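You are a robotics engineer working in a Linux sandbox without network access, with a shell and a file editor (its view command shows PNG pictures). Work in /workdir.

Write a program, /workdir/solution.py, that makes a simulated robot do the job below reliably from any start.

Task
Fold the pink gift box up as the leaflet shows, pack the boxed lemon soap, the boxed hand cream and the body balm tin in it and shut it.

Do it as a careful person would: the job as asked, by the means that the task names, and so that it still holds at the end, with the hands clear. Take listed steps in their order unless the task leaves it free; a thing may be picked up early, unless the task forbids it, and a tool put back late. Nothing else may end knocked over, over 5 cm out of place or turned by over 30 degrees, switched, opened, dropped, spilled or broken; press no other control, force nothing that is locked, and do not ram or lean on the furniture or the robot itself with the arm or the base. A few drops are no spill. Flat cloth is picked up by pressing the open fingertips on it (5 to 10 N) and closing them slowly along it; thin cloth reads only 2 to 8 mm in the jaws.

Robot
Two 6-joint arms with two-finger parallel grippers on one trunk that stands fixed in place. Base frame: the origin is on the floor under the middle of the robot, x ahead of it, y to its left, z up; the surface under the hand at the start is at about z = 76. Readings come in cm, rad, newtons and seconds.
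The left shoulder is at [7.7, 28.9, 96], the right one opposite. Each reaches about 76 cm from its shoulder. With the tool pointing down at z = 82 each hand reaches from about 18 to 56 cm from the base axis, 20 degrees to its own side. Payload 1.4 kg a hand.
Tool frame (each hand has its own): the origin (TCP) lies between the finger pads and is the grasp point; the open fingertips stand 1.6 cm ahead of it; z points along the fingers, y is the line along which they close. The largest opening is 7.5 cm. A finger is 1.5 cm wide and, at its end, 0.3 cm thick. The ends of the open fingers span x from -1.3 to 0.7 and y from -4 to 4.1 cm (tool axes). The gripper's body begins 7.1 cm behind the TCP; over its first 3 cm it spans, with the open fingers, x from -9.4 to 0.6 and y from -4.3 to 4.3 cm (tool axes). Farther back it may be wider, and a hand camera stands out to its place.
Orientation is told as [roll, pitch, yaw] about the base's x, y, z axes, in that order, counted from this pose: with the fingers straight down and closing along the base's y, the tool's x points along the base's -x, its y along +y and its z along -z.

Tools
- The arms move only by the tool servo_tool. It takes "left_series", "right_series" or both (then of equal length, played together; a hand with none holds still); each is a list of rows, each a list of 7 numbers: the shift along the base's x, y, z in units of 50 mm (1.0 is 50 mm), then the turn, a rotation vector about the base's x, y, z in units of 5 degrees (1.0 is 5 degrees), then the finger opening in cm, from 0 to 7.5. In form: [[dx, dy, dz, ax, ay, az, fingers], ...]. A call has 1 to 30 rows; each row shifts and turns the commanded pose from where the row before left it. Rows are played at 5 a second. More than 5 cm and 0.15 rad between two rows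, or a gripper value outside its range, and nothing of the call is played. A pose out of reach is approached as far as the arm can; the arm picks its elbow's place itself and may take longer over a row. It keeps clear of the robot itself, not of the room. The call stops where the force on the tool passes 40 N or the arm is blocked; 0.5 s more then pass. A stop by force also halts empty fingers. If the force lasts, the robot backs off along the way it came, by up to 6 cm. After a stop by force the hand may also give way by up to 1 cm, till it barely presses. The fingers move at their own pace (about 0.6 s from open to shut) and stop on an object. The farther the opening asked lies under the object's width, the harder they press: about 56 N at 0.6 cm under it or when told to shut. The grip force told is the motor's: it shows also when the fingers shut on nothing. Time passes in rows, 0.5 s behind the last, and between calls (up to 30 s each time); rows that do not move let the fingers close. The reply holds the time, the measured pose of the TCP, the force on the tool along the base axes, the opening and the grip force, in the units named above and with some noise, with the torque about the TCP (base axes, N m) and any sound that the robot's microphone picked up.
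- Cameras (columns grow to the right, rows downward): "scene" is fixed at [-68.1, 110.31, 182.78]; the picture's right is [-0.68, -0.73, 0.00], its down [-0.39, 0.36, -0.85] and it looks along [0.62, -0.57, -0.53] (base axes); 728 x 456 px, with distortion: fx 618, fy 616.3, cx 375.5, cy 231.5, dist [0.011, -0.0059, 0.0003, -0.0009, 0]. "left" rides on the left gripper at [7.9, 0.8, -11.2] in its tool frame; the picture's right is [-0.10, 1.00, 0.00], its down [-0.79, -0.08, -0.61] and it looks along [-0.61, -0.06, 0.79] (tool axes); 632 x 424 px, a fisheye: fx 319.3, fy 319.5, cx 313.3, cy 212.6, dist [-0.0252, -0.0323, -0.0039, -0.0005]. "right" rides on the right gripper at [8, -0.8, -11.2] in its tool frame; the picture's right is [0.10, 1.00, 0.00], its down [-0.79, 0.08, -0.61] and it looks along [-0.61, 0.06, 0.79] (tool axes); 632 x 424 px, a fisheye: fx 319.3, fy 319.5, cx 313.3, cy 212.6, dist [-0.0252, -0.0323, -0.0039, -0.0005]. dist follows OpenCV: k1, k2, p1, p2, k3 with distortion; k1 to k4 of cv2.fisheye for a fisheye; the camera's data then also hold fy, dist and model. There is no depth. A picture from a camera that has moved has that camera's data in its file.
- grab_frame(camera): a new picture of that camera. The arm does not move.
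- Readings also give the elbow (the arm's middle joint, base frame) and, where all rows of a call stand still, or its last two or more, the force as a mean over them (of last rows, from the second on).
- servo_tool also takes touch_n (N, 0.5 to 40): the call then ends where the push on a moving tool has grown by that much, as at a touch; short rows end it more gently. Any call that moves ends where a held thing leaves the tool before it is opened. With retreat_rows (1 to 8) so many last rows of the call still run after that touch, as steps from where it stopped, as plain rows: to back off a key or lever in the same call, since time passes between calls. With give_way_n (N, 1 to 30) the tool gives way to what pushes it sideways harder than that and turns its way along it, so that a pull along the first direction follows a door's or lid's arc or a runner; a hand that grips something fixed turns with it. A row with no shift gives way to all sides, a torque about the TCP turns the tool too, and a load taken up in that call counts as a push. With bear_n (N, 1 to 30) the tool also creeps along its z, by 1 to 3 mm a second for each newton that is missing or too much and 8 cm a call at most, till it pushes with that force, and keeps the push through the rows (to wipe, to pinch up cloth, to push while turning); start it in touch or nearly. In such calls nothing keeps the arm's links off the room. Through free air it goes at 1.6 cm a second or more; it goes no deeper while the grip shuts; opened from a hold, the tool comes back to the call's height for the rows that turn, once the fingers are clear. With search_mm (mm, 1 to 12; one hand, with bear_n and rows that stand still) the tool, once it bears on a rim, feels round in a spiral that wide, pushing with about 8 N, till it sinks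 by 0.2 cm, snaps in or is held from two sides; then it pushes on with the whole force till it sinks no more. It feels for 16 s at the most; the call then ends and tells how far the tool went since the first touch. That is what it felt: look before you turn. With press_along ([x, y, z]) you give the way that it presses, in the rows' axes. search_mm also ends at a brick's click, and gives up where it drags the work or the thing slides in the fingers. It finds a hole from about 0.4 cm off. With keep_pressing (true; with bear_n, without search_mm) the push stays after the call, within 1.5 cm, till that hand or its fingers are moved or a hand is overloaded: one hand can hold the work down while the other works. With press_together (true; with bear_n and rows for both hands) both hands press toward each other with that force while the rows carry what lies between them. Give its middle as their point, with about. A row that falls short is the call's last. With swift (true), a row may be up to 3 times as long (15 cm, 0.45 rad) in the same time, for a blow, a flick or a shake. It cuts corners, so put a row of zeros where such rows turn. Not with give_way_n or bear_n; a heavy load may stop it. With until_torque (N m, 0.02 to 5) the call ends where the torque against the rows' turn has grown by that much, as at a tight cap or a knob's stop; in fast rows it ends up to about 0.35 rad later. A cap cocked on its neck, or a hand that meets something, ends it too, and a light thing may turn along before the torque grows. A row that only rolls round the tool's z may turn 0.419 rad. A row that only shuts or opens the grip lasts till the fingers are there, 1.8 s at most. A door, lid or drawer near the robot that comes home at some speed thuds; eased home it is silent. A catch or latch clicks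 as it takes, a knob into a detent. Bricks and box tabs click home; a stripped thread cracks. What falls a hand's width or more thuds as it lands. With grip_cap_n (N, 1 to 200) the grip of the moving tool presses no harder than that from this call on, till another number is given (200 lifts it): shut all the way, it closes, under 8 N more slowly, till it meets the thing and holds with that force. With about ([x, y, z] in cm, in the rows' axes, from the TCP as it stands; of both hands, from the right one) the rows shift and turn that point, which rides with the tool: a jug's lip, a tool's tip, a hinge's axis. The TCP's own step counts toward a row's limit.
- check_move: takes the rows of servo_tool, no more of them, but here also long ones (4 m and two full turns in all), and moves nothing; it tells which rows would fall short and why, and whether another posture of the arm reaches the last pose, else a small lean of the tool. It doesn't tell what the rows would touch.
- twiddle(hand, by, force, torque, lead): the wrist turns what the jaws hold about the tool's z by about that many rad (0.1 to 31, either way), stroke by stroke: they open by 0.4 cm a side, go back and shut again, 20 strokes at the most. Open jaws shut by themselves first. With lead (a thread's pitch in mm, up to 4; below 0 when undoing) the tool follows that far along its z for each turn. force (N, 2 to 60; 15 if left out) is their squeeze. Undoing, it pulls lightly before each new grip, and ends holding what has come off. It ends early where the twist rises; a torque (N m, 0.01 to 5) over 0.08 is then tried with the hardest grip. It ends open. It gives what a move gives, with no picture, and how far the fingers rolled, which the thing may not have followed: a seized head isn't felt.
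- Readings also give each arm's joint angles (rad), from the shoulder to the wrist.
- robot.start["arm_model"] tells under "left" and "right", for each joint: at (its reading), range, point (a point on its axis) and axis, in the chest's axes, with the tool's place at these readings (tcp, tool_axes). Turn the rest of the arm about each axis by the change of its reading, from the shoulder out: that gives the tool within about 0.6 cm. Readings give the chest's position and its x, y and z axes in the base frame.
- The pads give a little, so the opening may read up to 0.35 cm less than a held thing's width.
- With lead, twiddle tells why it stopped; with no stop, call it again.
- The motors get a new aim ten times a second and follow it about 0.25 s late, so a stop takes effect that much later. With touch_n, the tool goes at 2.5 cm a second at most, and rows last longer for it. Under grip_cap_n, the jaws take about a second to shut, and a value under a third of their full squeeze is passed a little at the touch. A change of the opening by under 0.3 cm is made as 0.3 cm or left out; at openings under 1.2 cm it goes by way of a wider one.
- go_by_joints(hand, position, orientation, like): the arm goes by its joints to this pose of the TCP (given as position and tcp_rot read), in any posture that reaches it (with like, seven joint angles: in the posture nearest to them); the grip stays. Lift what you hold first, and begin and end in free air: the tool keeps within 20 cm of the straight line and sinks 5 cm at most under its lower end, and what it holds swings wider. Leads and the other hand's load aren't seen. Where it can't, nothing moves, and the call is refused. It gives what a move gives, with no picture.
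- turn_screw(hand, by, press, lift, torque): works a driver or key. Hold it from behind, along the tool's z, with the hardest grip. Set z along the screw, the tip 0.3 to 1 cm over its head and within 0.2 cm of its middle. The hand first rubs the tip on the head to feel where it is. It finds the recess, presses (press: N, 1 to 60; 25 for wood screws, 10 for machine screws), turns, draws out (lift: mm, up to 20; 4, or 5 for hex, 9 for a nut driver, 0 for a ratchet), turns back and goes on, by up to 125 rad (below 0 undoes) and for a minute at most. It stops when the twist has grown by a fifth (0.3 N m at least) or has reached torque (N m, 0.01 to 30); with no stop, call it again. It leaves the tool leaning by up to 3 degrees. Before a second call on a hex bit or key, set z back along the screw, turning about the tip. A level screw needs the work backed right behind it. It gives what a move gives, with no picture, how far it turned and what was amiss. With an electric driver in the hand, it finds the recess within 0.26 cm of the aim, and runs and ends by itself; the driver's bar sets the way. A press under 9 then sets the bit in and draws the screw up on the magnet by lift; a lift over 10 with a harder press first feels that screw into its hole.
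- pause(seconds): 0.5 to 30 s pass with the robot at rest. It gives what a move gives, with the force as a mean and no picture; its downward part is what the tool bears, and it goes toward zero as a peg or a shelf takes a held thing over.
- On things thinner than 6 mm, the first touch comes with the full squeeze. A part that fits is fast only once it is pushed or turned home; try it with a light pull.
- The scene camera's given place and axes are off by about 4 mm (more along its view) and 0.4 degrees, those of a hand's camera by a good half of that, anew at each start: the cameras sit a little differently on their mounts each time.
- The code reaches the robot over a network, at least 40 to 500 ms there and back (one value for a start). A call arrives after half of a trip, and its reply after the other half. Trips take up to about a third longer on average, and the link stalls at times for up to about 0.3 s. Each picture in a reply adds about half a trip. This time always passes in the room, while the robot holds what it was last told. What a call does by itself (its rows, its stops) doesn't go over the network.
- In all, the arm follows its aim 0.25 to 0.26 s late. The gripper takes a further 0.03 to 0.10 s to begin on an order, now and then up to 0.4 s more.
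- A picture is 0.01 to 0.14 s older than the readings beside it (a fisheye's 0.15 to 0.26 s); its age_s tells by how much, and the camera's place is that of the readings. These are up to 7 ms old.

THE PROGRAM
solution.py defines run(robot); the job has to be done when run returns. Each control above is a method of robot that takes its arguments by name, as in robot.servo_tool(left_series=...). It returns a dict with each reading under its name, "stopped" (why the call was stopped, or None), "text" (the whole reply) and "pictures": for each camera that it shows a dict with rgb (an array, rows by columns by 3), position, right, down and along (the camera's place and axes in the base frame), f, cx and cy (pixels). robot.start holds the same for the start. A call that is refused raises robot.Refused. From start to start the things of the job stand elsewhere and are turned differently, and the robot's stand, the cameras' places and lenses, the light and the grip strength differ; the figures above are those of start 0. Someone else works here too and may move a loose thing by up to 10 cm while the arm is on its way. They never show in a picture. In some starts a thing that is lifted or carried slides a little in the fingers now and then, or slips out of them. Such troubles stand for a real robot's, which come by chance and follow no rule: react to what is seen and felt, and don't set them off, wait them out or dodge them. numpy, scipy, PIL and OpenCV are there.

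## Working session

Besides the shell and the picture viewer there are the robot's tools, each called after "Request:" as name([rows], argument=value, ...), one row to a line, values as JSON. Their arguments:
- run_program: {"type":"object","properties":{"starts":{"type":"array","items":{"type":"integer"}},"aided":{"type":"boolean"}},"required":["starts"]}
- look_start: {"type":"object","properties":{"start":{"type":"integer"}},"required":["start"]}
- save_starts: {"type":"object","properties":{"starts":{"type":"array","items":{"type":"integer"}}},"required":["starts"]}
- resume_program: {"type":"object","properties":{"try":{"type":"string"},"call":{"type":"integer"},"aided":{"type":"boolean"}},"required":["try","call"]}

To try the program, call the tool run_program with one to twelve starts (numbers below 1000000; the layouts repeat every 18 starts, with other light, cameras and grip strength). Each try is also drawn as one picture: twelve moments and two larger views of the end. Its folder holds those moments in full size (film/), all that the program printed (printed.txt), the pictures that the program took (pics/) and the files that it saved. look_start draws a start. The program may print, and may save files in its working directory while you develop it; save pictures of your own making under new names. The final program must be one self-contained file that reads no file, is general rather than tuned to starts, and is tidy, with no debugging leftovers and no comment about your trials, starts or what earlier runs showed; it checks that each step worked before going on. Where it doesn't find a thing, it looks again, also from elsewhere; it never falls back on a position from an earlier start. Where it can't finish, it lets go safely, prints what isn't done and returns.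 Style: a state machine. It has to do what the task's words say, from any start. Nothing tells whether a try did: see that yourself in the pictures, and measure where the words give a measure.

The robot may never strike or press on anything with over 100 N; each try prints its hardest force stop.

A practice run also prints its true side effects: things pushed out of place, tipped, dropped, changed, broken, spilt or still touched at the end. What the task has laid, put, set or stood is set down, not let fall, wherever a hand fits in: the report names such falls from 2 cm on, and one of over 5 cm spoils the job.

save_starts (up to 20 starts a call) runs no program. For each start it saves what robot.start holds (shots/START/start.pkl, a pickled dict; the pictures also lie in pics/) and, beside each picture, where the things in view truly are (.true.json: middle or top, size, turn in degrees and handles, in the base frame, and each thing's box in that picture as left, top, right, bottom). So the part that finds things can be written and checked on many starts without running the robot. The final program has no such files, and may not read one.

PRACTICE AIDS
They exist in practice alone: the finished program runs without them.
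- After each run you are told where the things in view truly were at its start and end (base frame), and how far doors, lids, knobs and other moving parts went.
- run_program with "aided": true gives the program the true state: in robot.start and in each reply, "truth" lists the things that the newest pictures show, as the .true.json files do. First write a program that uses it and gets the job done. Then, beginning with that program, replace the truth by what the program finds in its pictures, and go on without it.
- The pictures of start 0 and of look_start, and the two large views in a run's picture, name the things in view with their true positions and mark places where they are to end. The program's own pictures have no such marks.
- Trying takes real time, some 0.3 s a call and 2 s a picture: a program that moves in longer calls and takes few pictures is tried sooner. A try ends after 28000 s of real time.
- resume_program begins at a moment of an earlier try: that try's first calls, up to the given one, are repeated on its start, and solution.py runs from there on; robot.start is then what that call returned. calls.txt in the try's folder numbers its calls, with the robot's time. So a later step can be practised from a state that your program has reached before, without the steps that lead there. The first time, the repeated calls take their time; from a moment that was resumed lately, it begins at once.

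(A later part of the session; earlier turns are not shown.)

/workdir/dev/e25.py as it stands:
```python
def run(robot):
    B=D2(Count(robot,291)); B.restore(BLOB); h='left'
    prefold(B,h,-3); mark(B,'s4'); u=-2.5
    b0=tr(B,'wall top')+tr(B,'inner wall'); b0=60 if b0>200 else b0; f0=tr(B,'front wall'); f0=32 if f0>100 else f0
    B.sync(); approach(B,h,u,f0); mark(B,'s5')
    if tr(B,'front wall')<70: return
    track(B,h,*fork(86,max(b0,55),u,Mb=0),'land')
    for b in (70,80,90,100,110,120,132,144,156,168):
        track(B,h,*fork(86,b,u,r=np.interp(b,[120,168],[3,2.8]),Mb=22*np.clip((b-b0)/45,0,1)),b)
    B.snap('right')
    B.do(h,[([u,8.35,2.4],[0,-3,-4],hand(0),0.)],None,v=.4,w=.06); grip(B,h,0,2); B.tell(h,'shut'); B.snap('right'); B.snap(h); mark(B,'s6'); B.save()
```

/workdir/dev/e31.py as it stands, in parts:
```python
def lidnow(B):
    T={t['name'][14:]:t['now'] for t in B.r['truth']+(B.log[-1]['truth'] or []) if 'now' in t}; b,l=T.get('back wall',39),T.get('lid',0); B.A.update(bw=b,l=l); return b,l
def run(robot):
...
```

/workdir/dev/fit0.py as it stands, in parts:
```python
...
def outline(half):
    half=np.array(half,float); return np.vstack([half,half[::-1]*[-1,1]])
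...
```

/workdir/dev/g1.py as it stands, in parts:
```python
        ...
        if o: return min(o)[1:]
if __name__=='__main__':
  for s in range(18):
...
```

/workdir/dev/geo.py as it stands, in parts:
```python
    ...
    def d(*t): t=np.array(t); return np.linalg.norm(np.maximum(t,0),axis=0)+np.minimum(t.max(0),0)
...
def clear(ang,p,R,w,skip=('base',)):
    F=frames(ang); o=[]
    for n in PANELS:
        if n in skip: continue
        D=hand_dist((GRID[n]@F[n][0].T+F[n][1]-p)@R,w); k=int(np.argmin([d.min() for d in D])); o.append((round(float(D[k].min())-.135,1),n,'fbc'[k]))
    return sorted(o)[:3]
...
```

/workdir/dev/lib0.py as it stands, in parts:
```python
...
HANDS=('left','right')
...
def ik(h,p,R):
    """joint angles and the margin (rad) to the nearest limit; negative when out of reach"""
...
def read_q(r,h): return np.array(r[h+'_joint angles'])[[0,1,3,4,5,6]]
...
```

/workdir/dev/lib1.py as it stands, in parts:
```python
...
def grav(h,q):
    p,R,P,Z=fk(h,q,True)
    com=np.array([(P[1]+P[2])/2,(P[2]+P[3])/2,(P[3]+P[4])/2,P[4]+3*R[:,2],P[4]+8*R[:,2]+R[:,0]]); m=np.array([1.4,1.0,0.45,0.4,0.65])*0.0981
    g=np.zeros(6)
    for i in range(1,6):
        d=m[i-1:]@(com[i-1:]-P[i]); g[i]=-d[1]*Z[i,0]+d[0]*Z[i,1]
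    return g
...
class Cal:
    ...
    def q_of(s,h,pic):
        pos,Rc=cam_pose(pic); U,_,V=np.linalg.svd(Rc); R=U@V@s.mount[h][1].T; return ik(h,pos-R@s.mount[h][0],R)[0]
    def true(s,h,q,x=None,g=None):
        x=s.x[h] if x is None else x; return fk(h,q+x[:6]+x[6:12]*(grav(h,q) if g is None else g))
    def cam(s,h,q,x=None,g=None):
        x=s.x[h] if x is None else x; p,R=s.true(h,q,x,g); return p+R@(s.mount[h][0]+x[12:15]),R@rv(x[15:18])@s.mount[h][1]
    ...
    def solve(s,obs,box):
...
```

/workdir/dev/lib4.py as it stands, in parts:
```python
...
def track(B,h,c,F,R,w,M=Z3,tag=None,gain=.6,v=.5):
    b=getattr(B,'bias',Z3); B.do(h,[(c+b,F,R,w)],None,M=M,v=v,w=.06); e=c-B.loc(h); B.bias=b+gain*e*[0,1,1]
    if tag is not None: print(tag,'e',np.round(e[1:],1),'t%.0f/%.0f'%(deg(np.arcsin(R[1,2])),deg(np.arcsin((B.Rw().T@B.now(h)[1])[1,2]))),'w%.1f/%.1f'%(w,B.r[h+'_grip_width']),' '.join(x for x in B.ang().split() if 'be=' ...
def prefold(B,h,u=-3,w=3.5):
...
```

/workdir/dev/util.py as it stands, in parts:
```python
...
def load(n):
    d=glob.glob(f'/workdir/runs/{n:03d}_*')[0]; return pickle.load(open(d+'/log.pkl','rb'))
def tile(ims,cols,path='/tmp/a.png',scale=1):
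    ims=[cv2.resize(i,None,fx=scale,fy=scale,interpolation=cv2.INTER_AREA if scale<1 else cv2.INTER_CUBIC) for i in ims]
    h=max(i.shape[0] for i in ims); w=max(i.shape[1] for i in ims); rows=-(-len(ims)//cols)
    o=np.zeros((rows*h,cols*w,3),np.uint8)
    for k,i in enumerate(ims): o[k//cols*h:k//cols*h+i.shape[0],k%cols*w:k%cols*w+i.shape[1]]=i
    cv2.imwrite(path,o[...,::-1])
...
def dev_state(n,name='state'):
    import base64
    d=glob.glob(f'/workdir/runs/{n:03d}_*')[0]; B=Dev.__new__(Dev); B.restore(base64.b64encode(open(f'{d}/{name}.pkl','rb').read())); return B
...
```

View /tmp/a.png

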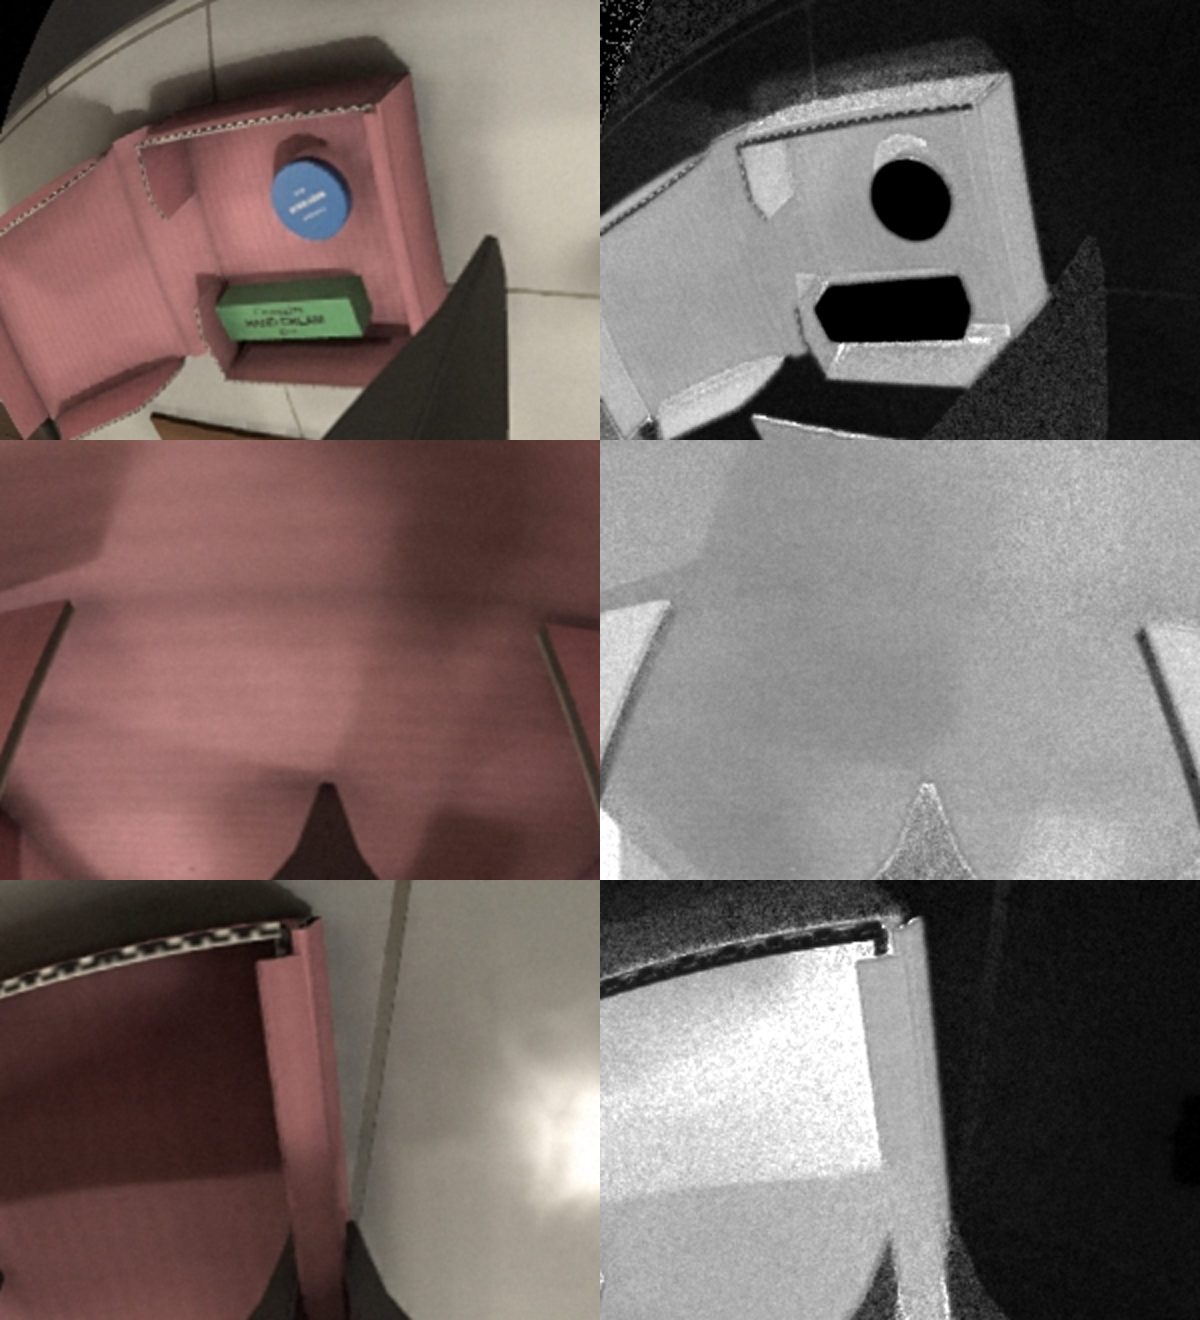

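```bash
mkdir -p /workdir/src; cd /workdir/src; cat > a_geom.py <<'E'
"""Fold the pink gift box as its leaflet shows, pack the three toiletries and shut the lid.

Lengths are in cm. The box's own axes are u (away from the robot), v (to the box's front)
and z (up from the table). A hand's place is the point between its fingertips.
"""
import itertools

import cv2
import numpy as np
from scipy.ndimage import map_coordinates
from scipy.optimize import least_squares
from scipy.spatial.transform import Rotation

rad, deg, norm = np.radians, np.degrees, np.linalg.norm
U, V, UP = np.eye(3)
ZERO = np.zeros(3)
TABLE = 76.0
LEFT, RIGHT = HANDS = ('left', 'right')
SIDE = {LEFT: 1., RIGHT: -1.}
OTHER = {LEFT: RIGHT, RIGHT: LEFT}


class Setback(Exception):
    """A step did not go as it should have."""


# ---------------------------------------------------------------- geometry

def vec(*values):
    return np.array(values, float)


def unit(v):
    return v / norm(v, axis=-1, keepdims=True)


def turn(rotvec):
    return cv2.Rodrigues(np.asarray(rotvec, float))[0]


def rotvec(R):
    return Rotation.from_matrix(R).as_rotvec()


def rx(a):
    c, s = np.cos(a), np.sin(a)
    return np.array([[1, 0, 0], [0, c, -s], [0, s, c]])


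def ry(a):
    c, s = np.cos(a), np.sin(a)
    return np.array([[c, 0, s], [0, 1, 0], [-s, 0, c]])


def rz(a):
    c, s = np.cos(a), np.sin(a)
    return np.array([[c, -s, 0], [s, c, 0], [0, 0, 1]])


def wrap(a):
    return (a + np.pi) % (2 * np.pi) - np.pi


def polar(first, second, degrees):
    """The direction that is turned from the first one toward the second."""
    return np.cos(rad(degrees)) * first + np.sin(rad(degrees)) * second


def segment_distance(points, a, b):
    t = np.clip((points - a) @ (b - a) / ((b - a) @ (b - a)), 0, 1)
    return norm(points - a - t[:, None] * (b - a), axis=1)


# ---------------------------------------------------------------- the arms' build

DOWN = np.diag([-1., 1, -1])
TIP = vec(0, 0, 1.66)
LIMITS = np.array([[-2.583, 3.019], [-1.536, 2.059], [0.035, 3.054],
                   [-1.536, 1.536], [0.035, 3.107], [-2.059, 2.059]])
STIFFNESS = vec(80, 80, 80, 10, 10, 10)
UPPER_ARM, FOREARM, FOREARM_KINK = 26.4, np.hypot(24.5, 6), np.arctan2(6, 24.5)
LINK_WEIGHTS = vec(1.4, 1, .45, .4, .65) * 9.81


def hand(yaw=0, lean_u=0, lean_v=0):
    """Tool axes: fingers down, turned by yaw, then tipped toward +v and +u (degrees)."""
    return ry(-rad(lean_u)) @ rx(rad(lean_v)) @ rz(rad(yaw)) @ DOWN


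def forward(h, q):
    """Fingertips, tool axes, and each joint's place and axis, for joint angles q."""
    s = SIDE[h]
    base, Ra = vec(6, 30 * s, 96), rz(-s * q[0])
    shoulder, Rb = base + 2 * Ra[:, 0], Ra @ ry(q[1])
    elbow, Rc = shoulder + UPPER_ARM * Rb[:, 2], Rb @ ry(q[2] - np.pi / 2)
    wrist, Rd = elbow + Rc @ vec(24.5, 0, 6), Rc @ ry(q[3] - np.pi / 2)
    palm, Re = wrist - 7.4 * Rd[:, 2], Rd @ rx(s * (q[4] - np.pi / 2))
    R = Re @ rz(s * q[5]) @ DOWN
    places = np.array([base, shoulder, elbow, wrist, palm, palm])
    axes = np.array([-s * UP, Ra[:, 1], Ra[:, 1], Ra[:, 1], s * Rd[:, 0], s * Re[:, 2]])
    return palm + R @ (vec(4.4, 0, 16.63) + TIP), R, places, axes


def inverse(h, tip, R):
    """Joint angles for a pose, and the margin (rad) to the nearest limit; below 0 is out of reach."""
    s = SIDE[h]
    palm = tip - R @ (vec(4.4, 0, 16.63) + TIP) - vec(6, 30 * s, 96)
    azimuth = np.arctan2(palm[1], palm[0])
    z = rz(-azimuth) @ R[:, 2]
    sideways, pitch = np.arcsin(np.clip(z[1], -1, 1)), np.arctan2(-z[0], -z[2])
    out, up = np.hypot(palm[0], palm[1]) - 2 + 7.4 * np.sin(pitch), palm[2] + 7.4 * np.cos(pitch)
    span = np.hypot(out, up)
    bend = np.arccos(np.clip((span ** 2 - UPPER_ARM ** 2 - FOREARM ** 2) / (2 * UPPER_ARM * FOREARM), -1, 1))
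    q1 = np.arctan2(out, up) - np.arctan2(FOREARM * np.sin(bend), UPPER_ARM + FOREARM * np.cos(bend))
    q2 = bend + FOREARM_KINK
    roll = (rz(azimuth) @ ry(pitch) @ rx(sideways)).T @ R @ DOWN
    q = vec(-s * azimuth, q1, q2, wrap(pitch + np.pi - q1 - q2), np.pi / 2 + s * sideways,
            s * np.arctan2(roll[1, 0], roll[0, 0]))
    return q, min(joint_margin(q), (UPPER_ARM + FOREARM - span) / 10)


def joint_margin(q):
    return min((q - LIMITS[:, 0]).min(), (LIMITS[:, 1] - q).min())


def gravity_torque(h, q):
    _, R, P, axes = forward(h, q)
    middles = np.vstack([(P[1:4] + P[2:5]) / 2, P[4] + 3 * R[:, 2], P[4] + 8 * R[:, 2] + R[:, 0]])
    torque = np.zeros(6)
    for i in range(1, 6):
        lever = LINK_WEIGHTS[i - 1:] @ (middles[i - 1:] - P[i]) / 100
        torque[i] = lever[0] * axes[i, 1] - lever[1] * axes[i, 0]
    return torque


def hand_distance(points, opening):
    """Signed distance of points (tool axes, from the fingertips) to the fingers, body and camera."""
    def solid(*faces):
        faces = np.array(faces)
        return norm(np.maximum(faces, 0), axis=0) + np.minimum(faces.max(0), 0)

    top = np.maximum
    x, wide, back = points[..., 0], np.abs(points[..., 1]), -points[..., 2]
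    y = wide - opening / 2
    return np.min([
        solid(top(-back, back - 3), top(x - .67 - .06 * back, (-.54 - .73 * back - x) / 1.24),
              top(-y, y - .27 - .13 * back)),
        solid(top(3 - back, back - 8), top(x - 1, top((2.37 - 1.7 * back - x) / 1.97, -9.2 - x)),
              top(-y, top((y + .6 - .42 * back) / 1.08, y - 2.3))),
        solid(top(7.6 - back, back - 10.8), top(x - .7, -9.4 - x), wide - 4.4),
        solid(top(10 - back, back - 22), np.hypot(x + 4.4, wide) - 3.3),
        solid(top(11.3 - back, back - 17), top(x - 10.8, -x), wide - 2.6)], axis=0)


def hand_corners(opening):
    """Corners of the hand's outline, in tool axes from the fingertips."""
    rings = ((0, (-.54, .67), opening / 2 + .27), (3, (-2.8, .9), opening / 2 + .66),
             (7, (-9.3, 1), opening / 2 + 2.3), (10.8, (-9.4, .7), 4.4),
             (11.3, (6, 10.8), 2.6), (17, (-7.7, 3, 10.8), 2.6))
    return np.array([(x, s * y, -back) for back, xs, y in rings for x in xs for s in (-1, 1)])


def arm_balls(h, q, with_hand=True):
    """Balls (x, y, z, radius) that roughly cover an arm."""
    tip, R, P, _ = forward(h, q)
    balls = [np.c_[np.linspace(a, b, 8), np.full(8, 4.)] for a, b in zip(P[1:4], P[2:5])]
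    if with_hand:
        parts = np.array([(0, -3.8, -1, 1.5), (0, 3.8, -1, 1.5), (0, 0, -1, 1.5), (-1.5, -3.5, -4.5, 3),
                          (-1.5, 3.5, -4.5, 3), (-1.5, -3, -8.5, 4), (-1.5, 3, -8.5, 4), (-7, -3, -8.5, 4),
                          (-7, 3, -8.5, 4), (-4.4, 0, -14, 4), (3, 0, -15, 2), (8.5, 0, -13.5, 3)])
        balls.append(np.c_[parts[:, :3] @ R.T + tip, parts[:, 3]])
    return np.vstack(balls)
E
cat > b_box.py <<'E'


# ---------------------------------------------------------------- the box

HALF_CARD = 0.135
SIDE_CREASE, WALL_CREASE, EAR_CREASE, WING_CREASE = 9.15, 8.65, 8.35, 8.7
WALL, WALL_TOP, LID, FLAP = 5.11, 0.7, 16.27, 4.27
FAR, NEAR, FRONT, BACK = 1, -1, 1, -1


def side_name(su):
    return ('far' if su == FAR else 'near') + ' side'


def ear_name(su, sv):
    return ('far' if su == FAR else 'near') + (' front' if sv == FRONT else ' back') + ' ear'


def wing_name(su):
    return ('far' if su == FAR else 'near') + ' wing'


def blank_panels():
    """name: (parent, a point of its crease, the way out from the crease, outline) on the flat blank."""
    def mirrored(*half):
        return np.array(half + tuple((-u, v) for u, v in half[::-1]))

    panels = {
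        'base': (None, ZERO, V, mirrored((9.15, -8.65), (9.15, 8.65))),
        'front wall': ('base', 8.65 * V, V, mirrored((8.9, 8.65), (8.9, 13.75))),
        'wall top': ('front wall', 13.75 * V, V, mirrored((8.8, 13.75), (8.8, 14.45))),
        'inner wall': ('wall top', 14.45 * V, V, mirrored((8.63, 14.45), (8.63, 19.38))),
        'back wall': ('base', -8.65 * V, -V, mirrored((8.9, -13.76), (8.9, -8.65))),
        'lid': ('back wall', -13.76 * V, -V, mirrored((8.7, -30.03), (8.7, -13.76))),
        'flap': ('lid', -30.03 * V, -V, mirrored((7.03, -34.3), (8.24, -30.03)))}
    side = np.array([(9.15, -8.35), (14.29, -8.35), (14.29, 8.35), (9.15, 8.35)])
    ear = np.array([(9.5, 8.35), (14.12, 8.35), (14.12, 12.2), (13.1, 14.28), (9.5, 14.28)])
    wing = np.array([(8.7, -14.3), (10.33, -15.15), (11.85, -16.87), (13, -19.2), (13, -27.78), (8.7, -29.43)])
    for su in (FAR, NEAR):
        panels[side_name(su)] = ('base', SIDE_CREASE * su * U, su * U, side * [su, 1])
        for sv in (FRONT, BACK):
            panels[ear_name(su, sv)] = (side_name(su), EAR_CREASE * sv * V, sv * V, ear * [su, sv])
        panels[wing_name(su)] = ('lid', WING_CREASE * su * U, su * U, wing * [su, 1])
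    return panels


class Blank:
    """The die-cut card: its panels, and points sampled over their faces and along their rims."""

    def __init__(self):
        self.panels = blank_panels()
        self.names = list(self.panels)
        count = len(self.names)
        self.parent = [p and self.names.index(p) for p, *_ in self.panels.values()]
        self.crease = np.array([p[1] for p in self.panels.values()])
        self.axis = np.cross([p[2] for p in self.panels.values()], UP)
        self.carried = np.eye(count)
        for i in range(1, count):
            self.carried[i] += self.carried[self.parent[i]]
        self.sides = np.zeros((count, 6, 3))
        rims = []
        for i, (*_, outline) in enumerate(self.panels.values()):
            for k, (a, b) in enumerate(zip(outline, np.roll(outline, -1, 0))):
                length, along = norm(b - a), unit(b - a)
                out = vec(along[1], -along[0])
                out *= np.sign(out @ (a - outline.mean(0)))
                self.sides[i, k] = *out, -out @ a
                rims += [(i, *(a + t * along), 0, *out, 0) for t in np.arange(.45, length - .3, .55)]
        rims = np.array(rims)
        self.rim_panel, self.rim, self.rim_out = rims[:, 0].astype(int), rims[:, 1:4], rims[:, 4:]
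        self.rim_cut = ~self.covering(self.rim + .05 * self.rim_out).any(1)
        grid = np.array([(u, v, 0) for u in np.arange(-14, 14.1, 1.4) for v in np.arange(-34, 19.5, 1.4)])
        inside, self.face_panel = np.nonzero(self.covering(grid))
        self.face = grid[inside]

    def covering(self, points):
        """Which panels cover each point of the flat blank."""
        return (np.einsum('pkj,nj->npk', self.sides[..., :2], points[:, :2]) + self.sides[..., 2] <= 0).all(2)


BLANK = Blank()


class Box:
    """The belief about the box: place, turn and crease angles (state), and their covariance."""

    def __init__(self):
        self.state = np.zeros(2 + len(BLANK.names))
        self.cov = np.diag(np.r_[9, 9, .02, np.full(len(BLANK.names) - 1, 1e-5)])
        self.tilt = 0.

    def __getitem__(self, name):
        return deg(self.state[2 + BLANK.names.index(name)])

    def expect(self, name, angle=None, spread=2.):
        """Say at what angle a crease should now stand, and how sure that is (degrees)."""
        i = 2 + BLANK.names.index(name)
        if angle is not None:
            self.state[i] = rad(angle)
        self.cov[i], self.cov[:, i] = 0, 0
        self.cov[i, i] = rad(spread) ** 2

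    def loosen(self, shift=.8, degrees=2.5, creases=1.):
        """The box has been handled and may have given way by so much."""
        bent = np.abs(self.state[3:]) > rad(2)
        self.cov += np.diag(np.r_[shift, shift, rad(degrees), rad(creases) * (bent + .1)] ** 2)

    def axes(self):
        return rz(self.state[2])

    def world(self, points):
        return np.r_[self.state[:2], TABLE] + np.asarray(points, float) @ self.axes().T

    def local(self, points):
        return (points - np.r_[self.state[:2], TABLE]) @ self.axes()

    def frames(self):
        """Each panel's turn and shift from the flat blank to the robot's base frame."""
        R, t = [self.axes() @ rx(-rad(self.tilt))], [self.world(tilted(self.tilt, HALF_CARD * UP))]
        for i, angle in enumerate(self.state[3:], 1):
            fold, up = turn(angle * BLANK.axis[i]), BLANK.parent[i]
            R.append(R[up] @ fold)
            t.append(t[up] + R[up] @ (BLANK.crease[i] - fold @ BLANK.crease[i]))
        return np.array(R), np.array(t)

    def surface(self, rims=False):
        """Points on the card, with the panel that each lies on."""
        points, panel = BLANK.face, BLANK.face_panel
        if rims:
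            points, panel = np.vstack([points, BLANK.rim[::2]]), np.r_[panel, BLANK.rim_panel[::2]]
        R, t = self.frames()
        return np.einsum('nij,nj->ni', R[panel], points) + t[panel], panel


def tilted(degrees, point):
    """A point of the box when that is tipped up about its lower front edge."""
    edge = (WALL_CREASE + HALF_CARD) * V
    return edge + rx(-rad(degrees)) @ (point - edge)


def first_hits(frames, origin, points):
    """Where the ray from the origin through each point first meets card (1 is at the point)."""
    R, t = frames
    start = np.einsum('pji,pj->pi', R, origin - t)
    ray = np.einsum('pji,nj->npi', R, points - origin)
    reach = -start[:, 2] / np.where(np.abs(ray[..., 2]) < 1e-9, 1e-9, ray[..., 2])
    spot = start[:, :2] + reach[..., None] * ray[..., :2]
    inside = (np.einsum('pkj,npj->npk', BLANK.sides[..., :2], spot) + BLANK.sides[..., 2] <= .02).all(2)
    return np.where(inside & (reach > 0), reach, np.inf)
E
cat > c_vision.py <<'E'


# ---------------------------------------------------------------- pictures

def camera_pose(picture):
    a, _, b = np.linalg.svd(np.array([picture['right'], picture['down'], picture['along']]).T)
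    return np.array(picture['position'], float), a @ b


class View:
    """A picture with its camera's pose, its colour channels and what the robot hides of it."""

    def __init__(self, picture, position, axes, balls, own_hand=None):
        self.picture, self.position, self.axes, self.balls = picture, position, axes, balls
        self.rgb = picture['rgb'].astype(np.float32)
        self.light = self.rgb.sum(2) + 15
        self.red = self.rgb[..., 0] - self.rgb[..., 1]
        self.tint = self.red / self.light
        blue = cv2.GaussianBlur(self.rgb[..., 2] - self.rgb[..., 1], (0, 0), 1) / self.light
        self.pink = np.clip((self.tint - .045) / .045, 0, 1) * np.clip((blue + .075) / .03, 0, 1)
        self.clear = np.zeros(self.light.shape, np.uint8)
        self.clear[3:-3, 3:-3] = 1
        if own_hand:
            self.blank_out(*own_hand)

    def blank_out(self, tip, R, opening):
        """Leave out the fisheye's dark corners and the hand that carries it."""
        rows, columns = np.indices(self.clear.shape)
        self.clear[np.hypot(columns - self.picture['cx'], rows - self.picture['cy']) > .98 * self.picture['f']] = 0
        finger = [(-.54, 0, 0), (.67, 0, 0), (.67, .27, 0), (-2.8, 0, -3), (.9, .66, -3)], \
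                 [(-2.8, 0, -3), (.9, 0, -3), (.9, .66, -3), (-9, 0, -6.5), (1, 2, -6.5), (1, 0, -8), (1, 2, -8)]
        parts = [(np.array(p) + opening / 2 * V) * [1, s, 1] for p in finger for s in (-1, 1)]
        parts.append(np.array([(x, y, z) for x in (-9, .7) for y in (-4.8, 0, 4.8) for z in (-7.5, -14)]))
        mask = np.zeros_like(self.clear)
        for part in parts:
            cv2.fillConvexPoly(mask, cv2.convexHull(self.project(part @ R.T + tip).astype(np.int32)), 1)
        self.clear[cv2.dilate(mask, np.ones((11, 11), np.uint8)) > 0] = 0

    def project(self, points):
        p, k = self.picture, self.picture['dist']
        x, y, z = np.moveaxis((points - self.position) @ self.axes, -1, 0)
        if p['model'] == 'fisheye':
            r = np.maximum(np.hypot(x, y), 1e-9)
            angle = np.arctan2(r, z)
            t = np.minimum(angle, 1.25) ** 2
            gain = angle * (1 + t * (k[0] + t * (k[1] + t * (k[2] + t * k[3])))) / r
            x, y = x * gain, y * gain
        else:
            x, y = x / np.maximum(z, 1e-3), y / np.maximum(z, 1e-3)
            t = np.minimum(x * x + y * y, 2)
            gain = 1 + t * (k[0] + t * (k[1] + t * k[4]))
            x, y = (x * gain + 2 * k[2] * x * y + k[3] * (t + 2 * x * x),
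                    y * gain + 2 * k[3] * x * y + k[2] * (t + 2 * y * y))
        return np.stack([p['cx'] + p['f'] * x, p['cy'] + p['fy'] * y], -1)

    def slope(self, points, normals):
        """How fast each point's picture moves along its normal as the point moves along x, y, z."""
        at = self.project(points)
        return np.stack([((self.project(points + .01 * d) - at) * normals).sum(1) * 100 for d in np.eye(3)], 1)

    def sees(self, points):
        """Whether points are in the picture, with no part of the robot before them."""
        rays = points - self.position
        along = np.clip(unit(rays) @ (self.balls[:, :3] - self.position).T, 0, norm(rays, axis=1)[:, None])
        gaps = norm(self.position + along[..., None] * unit(rays)[:, None] - self.balls[:, :3], axis=2)
        return (gaps > self.balls[:, 3]).all(1) & (read(self.clear, self.project(points), 0) > 0)


def read(channel, pixels, order=1):
    return map_coordinates(channel, [pixels[..., 1], pixels[..., 0]], order=order)


def window_means(profiles, start, stop):
    """Means of each profile from start to stop (in samples, one pair a profile), about every sample."""
    sums = np.c_[np.zeros(len(profiles)), np.cumsum(profiles, 1)]
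    at = np.arange(profiles.shape[1])[None]
    a, b = (np.clip(at + np.reshape(k, (-1, 1)), 0, profiles.shape[1]) + np.zeros((len(profiles), 1), int)
            for k in (start, np.add(stop, 1)))
    return (np.take_along_axis(sums, b, 1) - np.take_along_axis(sums, a, 1)) / np.maximum(b - a, 1)


def centroid_near(weights, offsets, best, reach):
    weights = np.maximum(weights, 0) * (np.abs(offsets - offsets[best][:, None]) <= reach)
    return (weights * offsets).sum(1) / (weights.sum(1) + 1e-9)


def find_edges(view, inside, chroma, pixels, normals, ranges, strips, lined):
    """Shift along each normal to where a colour ends or, if lined, to a strip without that colour."""
    offsets = np.arange(-np.ceil(ranges.max()) - 9, np.ceil(ranges.max()) + 9.1, .5)
    spots = pixels[:, None] + offsets[:, None] * normals[:, None]
    colour, strength, light = read(inside, spots), read(chroma, spots), read(view.light, spots)
    half = np.clip(np.round(strips).astype(int), 1, 8)
    before, after = window_means(colour, -10, -2), window_means(colour, 2, 10)
    step = (before - after) * (window_means(light, 2 * half + 2, 2 * half + 8) > .6 * window_means(light, -10, -2))
    tint = strength / light
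    flanks = np.minimum(window_means(tint, -half - 6, -half - 2), window_means(tint, half + 2, half + 6))
    groove = (flanks - window_means(tint, -half, half)) / np.maximum(flanks, .08) * (flanks > .07)
    score = np.where(lined[:, None], groove * 2.5, step)
    score *= (window_means(read(view.clear, spots, 0), -10, 10) > .99) & (np.abs(offsets) <= ranges[:, None])
    best = (np.minimum(score, 1.2) * (1 - .25 * (offsets / ranges[:, None]) ** 2)).argmax(1)
    rows = np.arange(len(best))
    shift = np.where(lined, centroid_near(flanks[rows, best][:, None] - tint, offsets, best, half[:, None] / 2 + 1),
                     centroid_near(-np.gradient(strength, axis=1), offsets, best, 2.5))
    return shift, score[rows, best] > .6


def box_edges(view, box):
    """The rims of the card that the view should show: as an outline, or as a cut edge before more card."""
    R, t = frames = box.frames()
    panel = BLANK.rim_panel
    point = np.einsum('nij,nj->ni', R[panel], BLANK.rim) + t[panel]
    out, face = np.einsum('nij,nj->ni', R[panel], BLANK.rim_out), R[panel, :, 2]
    along, ray, distance = np.cross(face, out), unit(point - view.position), norm(point - view.position, axis=1)
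    across = np.cross(along, ray)
    fine = norm(across, axis=1) > .3
    across = unit(across) * np.where((across * out).sum(1) < 0, -1, 1)[:, None]
    pixel = distance / view.picture['f']
    strip = np.abs((face * across).sum(1)) * 2 * HALF_CARD / pixel * BLANK.rim_cut * ((out * ray).sum(1) < 0)
    hits = first_hits(frames, view.position, point)
    hits[np.arange(len(point)), panel] = np.inf
    card = [np.isfinite(first_hits(frames, view.position, point + (k + np.sign(k) * strip / 2)[:, None]
                                   * pixel[:, None] * across)).any(1) for k in (-5, 3, 7)]
    lined = card[0] & card[1] & (strip > 1)
    keep = fine & (hits.min(1) > 1 - .35 / distance) & (lined | card[0] & ~card[1] & ~card[2]) & view.sees(point)
    shift = np.where(BLANK.rim_cut[:, None], -np.sign((face * ray).sum(1))[:, None] * face, across)
    point = point + HALF_CARD * shift * ~lined[:, None]
    at = view.project(point)
    tangent, outward = view.project(point + .02 * along) - at, view.project(point + .02 * across) - at
    normal = unit(tangent[:, ::-1] * [1, -1] + 1e-12)
    normal *= np.sign((normal * outward).sum(1))[:, None]
    pivots = np.einsum('pij,pj->pi', R, BLANK.crease) + t
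    swing = np.cross(np.einsum('pij,pj->pi', R, BLANK.axis), point[keep, None] - pivots)
    swing[:, 0] = np.cross(UP, point[keep] - t[0])
    motion = np.concatenate([np.broadcast_to([U, V], (keep.sum(), 2, 3)),
                             swing * BLANK.carried[panel[keep], :, None]], 1)
    return point[keep], normal[keep], strip[keep], lined[keep], motion, panel[keep]


class Fit:
    """The box and the camera's pose, fitted to the edges in one view."""

    def __init__(self, view, box, camera_spread):
        self.view, self.box = view, Box()
        self.box.state, self.box.tilt = box.state.copy(), box.tilt
        self.camera, self.share, self.count, self.support = np.zeros(6), 0., 0, np.zeros(len(BLANK.names))
        self.expected = self.support.copy()
        prior = np.zeros((len(box.state) + 6,) * 2)
        prior[:-6, :-6], prior[-6:, -6:] = box.cov, np.diag(camera_spread ** 2)
        self.cov, stiffness, start = prior, np.linalg.inv(prior), (view.position, view.axes)
        for scale in (1, 1, .6, .35, .2, .1, 0, 0):
            point, normal, strip, lined, motion, panel = box_edges(view, self.box)
            if len(point) < 15:
                break
            slope = view.slope(point, normal)
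            J = np.c_[np.einsum('nkj,nj->nk', motion, slope), -slope, np.cross(slope, point - view.position)]
            doubt = np.sqrt(np.maximum(((J @ (scale ** 2 * prior + self.cov)) * J).sum(1), 0))
            ranges = np.clip(2 * doubt, 3, 45)
            shift, found = find_edges(view, view.pink, view.red, view.project(point), normal, ranges, strip, lined)
            offset, step = np.r_[self.box.state - box.state, self.camera], np.zeros(len(prior))
            for width in (1, .5, .25, .15, .1):
                weight = found / (1 + ((shift - J @ step) / np.maximum(width * ranges, .8)) ** 2) ** 2 / 1.5 ** 2
                information = (J.T * weight) @ J + stiffness
                step = np.linalg.solve(information, (J.T * weight) @ shift - stiffness @ offset)
            self.cov = np.linalg.inv(information)
            self.box.state, self.camera = self.box.state + step[:-6], self.camera + step[-6:]
            view.position, view.axes = start[0] + self.camera[:3], turn(self.camera[3:]) @ start[1]
            good = found & (np.abs(shift - J @ step) < 1.5)
            self.count, self.share = good.sum(), good.mean()
            self.support, self.expected = good @ BLANK.carried[panel], BLANK.carried[panel].sum(0)
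            self.dbg = point, shift, found, good, lined, normal
        self.box.cov = self.cov[:-6, :-6]
        self.position, self.axes = view.position, view.axes
        view.position, view.axes = start
E
cd ../dev; cat > v1.py <<'E'
import pickle,glob,sys,base64,time
import util as O
src=lambda *n:exec(''.join(open(f'/workdir/src/{k}.py').read() for k in n),globals())
src('a_geom','b_box','c_vision')
np.set_printoptions(precision=2,suppress=True,linewidth=200)
NM=lambda n:{'lid flap':'flap'}.get(n,n).replace('right','near').replace('left','far').replace('lid wing','wing')
def truth_box(T,ang=None):
    T={NM(t['name'][14:]):t for t in T if t['name'].startswith('pink')}; b=Box()
    for n,a in (ang or {}).items(): b.expect(n,a,1)
    for n,t in T.items():
        if 'now' in t: b.expect(n,t['now'],1)
    if '' not in T: return None
    b.state[:3]=*T['']['centre'][:2],wrap(rad(T['']['yaw']-180)); b.tilt=T['']['tilt']
    P=[(BLANK.names.index(n or 'base'),t['centre']) for n,t in T.items() if n in ('','front wall','wall top','back wall','lid','near side','far side')]
    def f(x):
        b.state[:3]=x; R,t=b.frames()
        return np.concatenate([(R[i]@np.r_[(lambda o:(o.min(0)+o.max(0))/2)(BLANK.panels[BLANK.names[i]][3]),0]+t[i]-c)[:2] for i,c in P]+[[(x[2]-x0[2])*3]])
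    x0=b.state[:3].copy(); f(least_squares(f,x0).x); return b
def view_of(B,e):
    h=e['name']; pic=e['pic']; r=e['r']; q=B.cal.q_of(h,pic); g=O.grav(h,q)-STIFFNESS*(O.ik(h,*e['cmd'][h])[0]-q)
    p,R=B.cal.cam(h,q,g=g); tp,tR=B.cal.true(h,q,g=g); o=OTHER[h]
    return View(pic,p,R,np.vstack([arm_balls(o,O.read_q(r,o)+B.cal.x[o][:6])]),(tp+tR@TIP,tR,r[h+'_grip_width'])),tp+tR@TIP
def draw(F):
    v=F.view; im=v.picture['rgb'].copy(); im[v.clear==0]//=2; im[(v.clear==0),2]+=40; s=v.position,v.axes; v.position,v.axes=F.position,F.axes
    if hasattr(F,'dbg'):
        point,shift,found,good,lined,normal=F.dbg
        for p,f,g,l in zip(v.project(point),found,good,lined): cv2.circle(im,(int(p[0]*8),int(p[1]*8)),12,(0,255,255*int(l)) if g else (255,255,0) if f else (255,0,0),-1,cv2.LINE_AA,3)
    v.position,v.axes=s; return im
if __name__=='__main__':
    B=O.dev_state(7); ims=[]; ang={}
    for n in map(int,sys.argv[1:]):
        if n>=42: ang.update({side_name(s):88 for s in (1,-1)}|{ear_name(s,t):87 for s in (1,-1) for t in (1,-1)})
        if n>=45: ang.update({'front wall':90,'wall top':84,'inner wall':96})
        for i,e in enumerate(O.load(n)):
            if e['name']=='scene': continue
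            tb=truth_box((e['r'].get('truth') or [])+(e['truth'] or []),ang)
            if tb is None: continue
            ang={k:tb[k] for k in BLANK.names[1:]}; v,tip=view_of(B,e); b=Box(); b.state=tb.state.copy(); b.tilt=tb.tilt; b.cov=np.diag(np.r_[.8,.8,rad(2),np.where(np.abs(b.state[3:])>.03,rad(3),rad(.3))]**2)
            t0=time.time(); F=Fit(v,b,np.r_[.2,.2,.3,rad([.35]*3)]); t2=F.position+F.axes@v.axes.T@(tip-v.position); err=F.box.local(t2)-tb.local(tip); d=deg(F.box.state-tb.state)
            print(n,i,e['name'][0],'tip',np.round(tip-[0,0,76]),'true-believed',err,'yaw %.1f'%d[2],'sd',np.sqrt(np.diag(F.cov)[:2]),F.count,'%.2f'%F.share,{BLANK.names[k]:round(d[k+2],1) for k in range(1,15) if abs(d[k+2])>2},'%.2fs'%(time.time()-t0)); ims.append(draw(F))
    pickle.dump(ims,open('/tmp/ims.pkl','wb'))
E
python3 v1.py 7 21 25 27 42 43 44 50 51 52 55 | sed 's/np.float64//g'
```

```text
7 0 l tip [33. -0. 16.] true-believed [ 0.37 -0.41  0.05] yaw 0.4 sd [0.24 0.25] 179 0.92 {} 0.16s
7 1 l tip [33. -2.  8.] true-believed [ 0.53 -0.31 -0.05] yaw 0.5 sd [0.25 0.22] 77 0.91 {} 0.14s
7 2 l tip [40. -0.  9.] true-believed [ 0.34 -0.72  0.03] yaw 0.8 sd [0.22 0.25] 117 0.95 {} 0.14s
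7 3 l tip [31. -0.  5.] true-believed [ 0.51 -0.4   0.13] yaw 0.9 sd [0.22 0.23] 127 0.76 {} 0.17s
7 4 l tip [35.  4. 11.] true-believed [ 0.43 -0.54  0.08] yaw 1.3 sd [0.24 0.21] 166 0.89 {} 0.16s
7 5 l tip [32.  2.  6.] true-believed [ 0.68 -0.39 -0.05] yaw 0.2 sd [0.23 0.21] 119 0.80 {} 0.16s
7 6 l tip [26.  2. 10.] true-believed [ 0.46 -0.17 -0.2 ] yaw 0.5 sd [0.25 0.21] 124 0.78 {} 0.15s
7 7 r tip [ 33. -17.  17.] true-believed [ 0.19 -0.44 -0.  ] yaw 0.8 sd [0.24 0.25] 176 0.94 {} 0.15s
7 8 r tip [ 34. -15.   9.] true-believed [ 0.28 -0.61  0.01] yaw 0.8 sd [0.25 0.21] 102 0.89 {} 0.14s
7 9 r tip [ 40. -17.  10.] true-believed [ 0.32 -0.47 -0.07] yaw 0.4 sd [0.25 0.23] 121 0.90 {} 0.14s
7 10 r tip [ 31. -17.   6.] true-believed [ 0.21 -0.3  -0.01] yaw 0.5 sd [0.22 0.22] 158 0.87 {} 0.17s
7 11 r tip [ 36. -21.  12.] true-believed [ 0.16 -0.37  0.1 ] yaw 0.5 sd [0.27 0.21] 155 0.98 {} 0.16s
7 12 r tip [ 32. -19.   5.] true-believed [ 0.28 -0.44 -0.  ] yaw 0.9 sd [0.24 0.21] 128 0.86 {} 0.15s
7 13 r tip [ 27. -19.  10.] true-believed [ 0.17 -0.48  0.03] yaw 0.8 sd [0.26 0.21] 131 0.87 {} 0.16s
7 14 l tip [35. 13.  1.] true-believed [nan nan nan] yaw nan sd [nan nan] 0 0.00 {} 0.03s<string>:416: RuntimeWarning: invalid value encountered in divide
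Traceback (most recent call last):
  File "/workdir/dev/v1.py", line 40, in <module>
    print(n,i,e['name'][0],'tip',np.round(tip-[0,0,76]),'true-believed',err,'yaw %.1f'%d[2],'sd',np.sqrt(np.diag(F.cov)[:2]),F.count,'%.2f'%F.share,{BLANK.names[k]:round(d[k+2],1) for k in range(1,15) if abs(d[k+2])>2},'%.2fs'%(time.time()-t0)); ims.append(draw(F))
                                                                                                                                                                                                                                                                 ~~~~^^^
  File "/workdir/dev/v1.py", line 27, in draw
    for p,f,g,l in zip(v.project(point),found,good,lined): cv2.circle(im,(int(p[0]*8),int(p[1]*8)),12,(0,255,255*int(l)) if g else (255,255,0) if f else (255,0,0),-1,cv2.LINE_AA,3)
                                                                          ~~~^^^^^^^^
ValueError: cannot convert float NaN to integer
```

```bash
cd /workdir/dev; sed -i 's|tint = strength / light|tint = strength / (light + 1)|' ../src/c_vision.py; sed -i 's|return v / norm(v, axis=-1, keepdims=True)|return v / (norm(v, axis=-1, keepdims=True) + 1e-12)|' ../src/a_geom.py; python3 v1.py 7 21 25 27 42 43 44 50 51 52 55 | sed 's/np.float64//g; s/true-believed//' | tail -n +15
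```

```text
7 14 l tip [35. 13.  1.]  [ 0.55 -0.3   0.38] yaw 0.5 sd [0.31 0.21] 44 0.60 {} 0.13s
7 15 l tip [34. 11.  1.]  [ 0.59 -0.21  0.35] yaw 0.3 sd [0.35 0.21] 34 0.55 {} 0.14s
7 16 l tip [34. 11.  2.]  [ 0.59 -0.28  0.36] yaw 0.4 sd [0.28 0.21] 38 0.50 {} 0.14s
7 17 r tip [35. -8.  1.]  [ 0.47 -0.59 -0.1 ] yaw 0.8 sd [0.24 0.52] 87 0.68 {} 0.15s
21 0 r tip [43. -8. 11.]  [ 0.36 -0.4   0.02] yaw 0.6 sd [0.28 0.36] 75 0.85 {} 0.14s
21 1 l tip [26. -2.  7.]  [ 0.45 -0.38 -0.2 ] yaw 0.4 sd [0.25 0.29] 66 0.73 {} 0.14s
21 2 l tip [30. -1. 11.]  [ 0.46 -0.06 -0.07] yaw 0.7 sd [0.26 0.49] 87 0.74 {} 0.14s
21 3 r tip [37. -9.  0.]  [ 0.34 -0.58 -0.09] yaw 0.8 sd [0.22 0.22] 97 0.76 {} 0.15s
25 0 l tip [38.  6.  8.]  [ 0.91 -0.3  -0.43] yaw 0.1 sd [0.26 0.24] 50 0.68 {'far front ear': (3.2)} 0.13s
25 1 r tip [ 39. -13.   8.]  [ 0.34 -0.54 -0.01] yaw 0.7 sd [0.25 0.22] 103 0.82 {} 0.14s
27 1 r tip [ 32. -15.   0.]  [ 0.1  -0.26  0.05] yaw 0.7 sd [0.21 0.21] 79 0.75 {} 0.15s
27 2 r tip [ 32. -15.   0.]  [ 0.1  -0.25  0.04] yaw 0.4 sd [0.21 0.21] 67 0.76 {} 0.14s
27 3 r tip [ 32. -15.   0.]  [ 0.11 -0.24  0.03] yaw 0.5 sd [0.21 0.21] 69 0.79 {} 0.14s
27 4 l tip [33. -4.  2.]  [ 0.51 -0.2  -0.03] yaw 0.7 sd [0.23 0.21] 47 0.59 {} 0.14s
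42 0 r tip [ 31. -18.   0.]  [ 0.37 -0.35  0.16] yaw 0.3 sd [0.22 0.2 ] 88 0.74 {} 0.15s
42 1 r tip [ 31. -18.   0.]  [ 0.37 -0.36  0.15] yaw 0.4 sd [0.22 0.2 ] 88 0.74 {} 0.15s
42 2 l tip [29. -8.  2.]  [ 0.61  0.01 -0.14] yaw 0.3 sd [0.23 0.21] 46 0.63 {} 0.14s
43 0 r tip [ 31. -17.   1.]  [ 0.29 -0.41  0.08] yaw -0.0 sd [0.22 0.2 ] 97 0.79 {'far back ear': (-2.7)} 0.15s
43 1 r tip [ 31. -17.   1.]  [ 0.29 -0.44  0.08] yaw 0.0 sd [0.22 0.2 ] 94 0.76 {'far back ear': (-2.8)} 0.16s
43 2 l tip [29. -6.  3.]  [ 0.17 -0.03 -0.14] yaw 0.6 sd [0.22 0.22] 89 0.78 {} 0.14s
44 0 r tip [ 31. -17.   1.]  [ 0.22 -0.43  0.07] yaw -0.0 sd [0.22 0.2 ] 99 0.81 {'far back ear': (-2.8)} 0.16s
44 1 l tip [26. -6.  7.]  [ 0.63 -0.16  0.02] yaw 0.3 sd [0.23 0.22] 166 0.85 {} 0.18s
50 0 l tip [27.  9.  4.]  [0.84 0.33 0.1 ] yaw 1.2 sd [0.23 0.22] 118 0.84 {} 0.17s
50 1 r tip [ 14. -11.  19.]  [ 0.6  -0.26 -0.09] yaw -0.2 sd [0.27 0.37] 61 0.75 {} 0.15s
50 2 r tip [ 21. -13.  20.]  [ 0.59 -0.17 -0.04] yaw -0.0 sd [0.26 0.26] 227 0.85 {'flap': (7.1)} 0.22s
50 3 l tip [27.  9.  4.]  [0.79 0.45 0.07] yaw 1.4 sd [0.23 0.21] 126 0.88 {} 0.16s
50 4 r tip [ 36. -22.  19.]  [ 0.43 -0.3   0.16] yaw 0.5 sd [0.31 0.25] 148 0.89 {} 0.16s
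50 5 r tip [ 32. -15.  22.]  [ 0.5  -0.22 -0.55] yaw 0.8 sd [0.27 0.24] 199 0.82 {'far wing': (2.1)} 0.19s
50 6 l tip [27.  9.  4.]  [ 0.78  0.19 -0.12] yaw 1.2 sd [0.23 0.21] 111 0.80 {} 0.16s
50 7 l tip [24.  2.  3.]  [ 0.67  0.13 -0.29] yaw 1.1 sd [0.22 0.21] 113 0.90 {} 0.16s
50 8 l tip [24.  2.  3.]  [ 0.67  0.15 -0.27] yaw 1.0 sd [0.22 0.21] 115 0.91 {} 0.15s
51 0 r tip [ 57. -14.   6.]  [ 0.43 -1.09  0.07] yaw 1.4 sd [0.26 0.26] 127 0.89 {'back wall': (-3.6)} 0.15s
51 1 r tip [ 48. -14.  10.]  [ 0.49 -0.72  0.03] yaw 0.7 sd [0.22 0.24] 147 0.82 {} 0.16s
51 2 l tip [60.  0.  7.]  [ 0.73 -0.58  0.06] yaw 1.2 sd [0.28 0.34] 59 0.88 {} 0.13s
51 3 l tip [51.  1. 10.]  [ 0.67 -0.71 -0.02] yaw 0.8 sd [0.22 0.34] 135 0.89 {'front wall': (5.4), 'far front ear': (-2.7)} 0.15s
51 4 r tip [ 54. -26.   6.]  [ 0.22 -0.68  0.03] yaw 0.2 sd [0.5  0.34] 49 0.98 {} 0.13s
51 5 r tip [ 46. -26.  11.]  [ 0.29 -0.63  0.03] yaw 0.3 sd [0.33 0.31] 76 0.94 {} 0.14s
51 6 l tip [24. 21. 20.]  [ 0.77 -0.29  0.24] yaw 0.5 sd [0.27 0.26] 237 0.77 {} 0.17s
52 0 l tip [60.  1.  7.]  [ 0.71 -0.56 -0.04] yaw 1.2 sd [0.29 0.34] 40 0.87 {} 0.12s
52 1 l tip [51.  1. 10.]  [ 0.71 -0.63 -0.03] yaw 0.9 sd [0.22 0.34] 122 0.86 {'front wall': (3.9), 'far front ear': (-2.9)} 0.14s
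52 2 r tip [ 32. -29.   7.]  [ 0.14 -0.01  0.3 ] yaw 1.2 sd [0.34 0.25] 72 0.58 {} 0.15s
52 3 l tip [31.  9.  4.]  [ 0.86 -0.02  0.44] yaw 2.3 sd [0.22 0.21] 145 0.59 {'back wall': (-2.3), 'flap': (-4.0), 'far wing': (3.4)} 0.19s
52 4 l tip [31.  9.  4.]  [0.9  0.02 0.34] yaw 0.6 sd [0.22 0.22] 171 0.68 {} 0.18s
52 5 l tip [31.  9.  4.]  [ 0.9  -0.13  0.19] yaw 0.5 sd [0.22 0.24] 154 0.65 {'near side': (5.5)} 0.20s
52 6 r tip [34. -6.  5.]  [ 0.61 -0.54 -0.01] yaw 0.9 sd [0.22 0.22] 104 0.62 {} 0.16s
52 7 l tip [32.  7.  9.]  [ 0.36 -0.05  0.28] yaw 0.6 sd [0.26 0.21] 124 0.64 {'near side': (-4.3)} 0.18s
52 8 l tip [32.  8.  7.]  [ 0.25 -0.04  0.34] yaw 0.2 sd [0.24 0.21] 116 0.62 {'near side': (-2.7)} 0.18s
52 9 l tip [32. 17. 13.]  [ 0.93 -0.35  0.49] yaw 0.7 sd [0.25 0.23] 184 0.72 {} 0.17s
55 0 l tip [32. 10. 11.]  [ 0.31 -0.24  0.21] yaw 0.4 sd [0.24 0.22] 152 0.55 {'back wall': (2.4)} 0.19s
55 1 l tip [32.  9. 10.]  [ 0.65 -0.15  0.24] yaw 0.4 sd [0.22 0.22] 165 0.60 {'front wall': (-2.3), 'far front ear': (-2.0), 'near side': (4.3)} 0.20s
55 2 l tip [31.  7.  9.]  [ 0.69 -0.15  0.29] yaw 1.2 sd [0.22 0.21] 152 0.66 {'near front ear': (-2.3)} 0.20s
55 3 l tip [31.  7.  9.]  [ 0.51 -0.15  0.3 ] yaw 0.6 sd [0.23 0.22] 168 0.72 {'near side': (-2.5), 'near wing': (-3.6)} 0.19s
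55 4 l tip [31.  7.  7.]  [ 0.65 -0.22  0.28] yaw 0.7 sd [0.22 0.21] 143 0.70 {} 0.19s
55 5 l tip [31.  7.  6.]  [ 0.42 -0.18  0.33] yaw 0.4 sd [0.25 0.21] 135 0.68 {} 0.19s
55 6 l tip [32.  8.  6.]  [ 0.44 -0.16  0.34] yaw 0.6 sd [0.24 0.21] 141 0.71 {'far front ear': (-2.6), 'near side': (-2.0)} 0.19s
55 7 l tip [32.  8.  6.]  [ 0.29 -0.29  0.09] yaw 0.5 sd [0.25 0.21] 125 0.62 {'back wall': (6.1), 'near side': (-3.6)} 0.18s
55 8 l tip [32. 13. 13.]  [ 0.59 -0.38  0.45] yaw 0.7 sd [0.25 0.22] 221 0.78 {'front wall': (-2.9), 'far side': (2.6)} 0.18s
```

```bash
cd /workdir/dev; python3 - <<'E'
import pickle; from util import *
I=pickle.load(open('/tmp/ims.pkl','rb')); print(len(I))
tile([I[k] for k in (6,25,35,39,52,len(I)-6)],2)
E
```

```text
71
```

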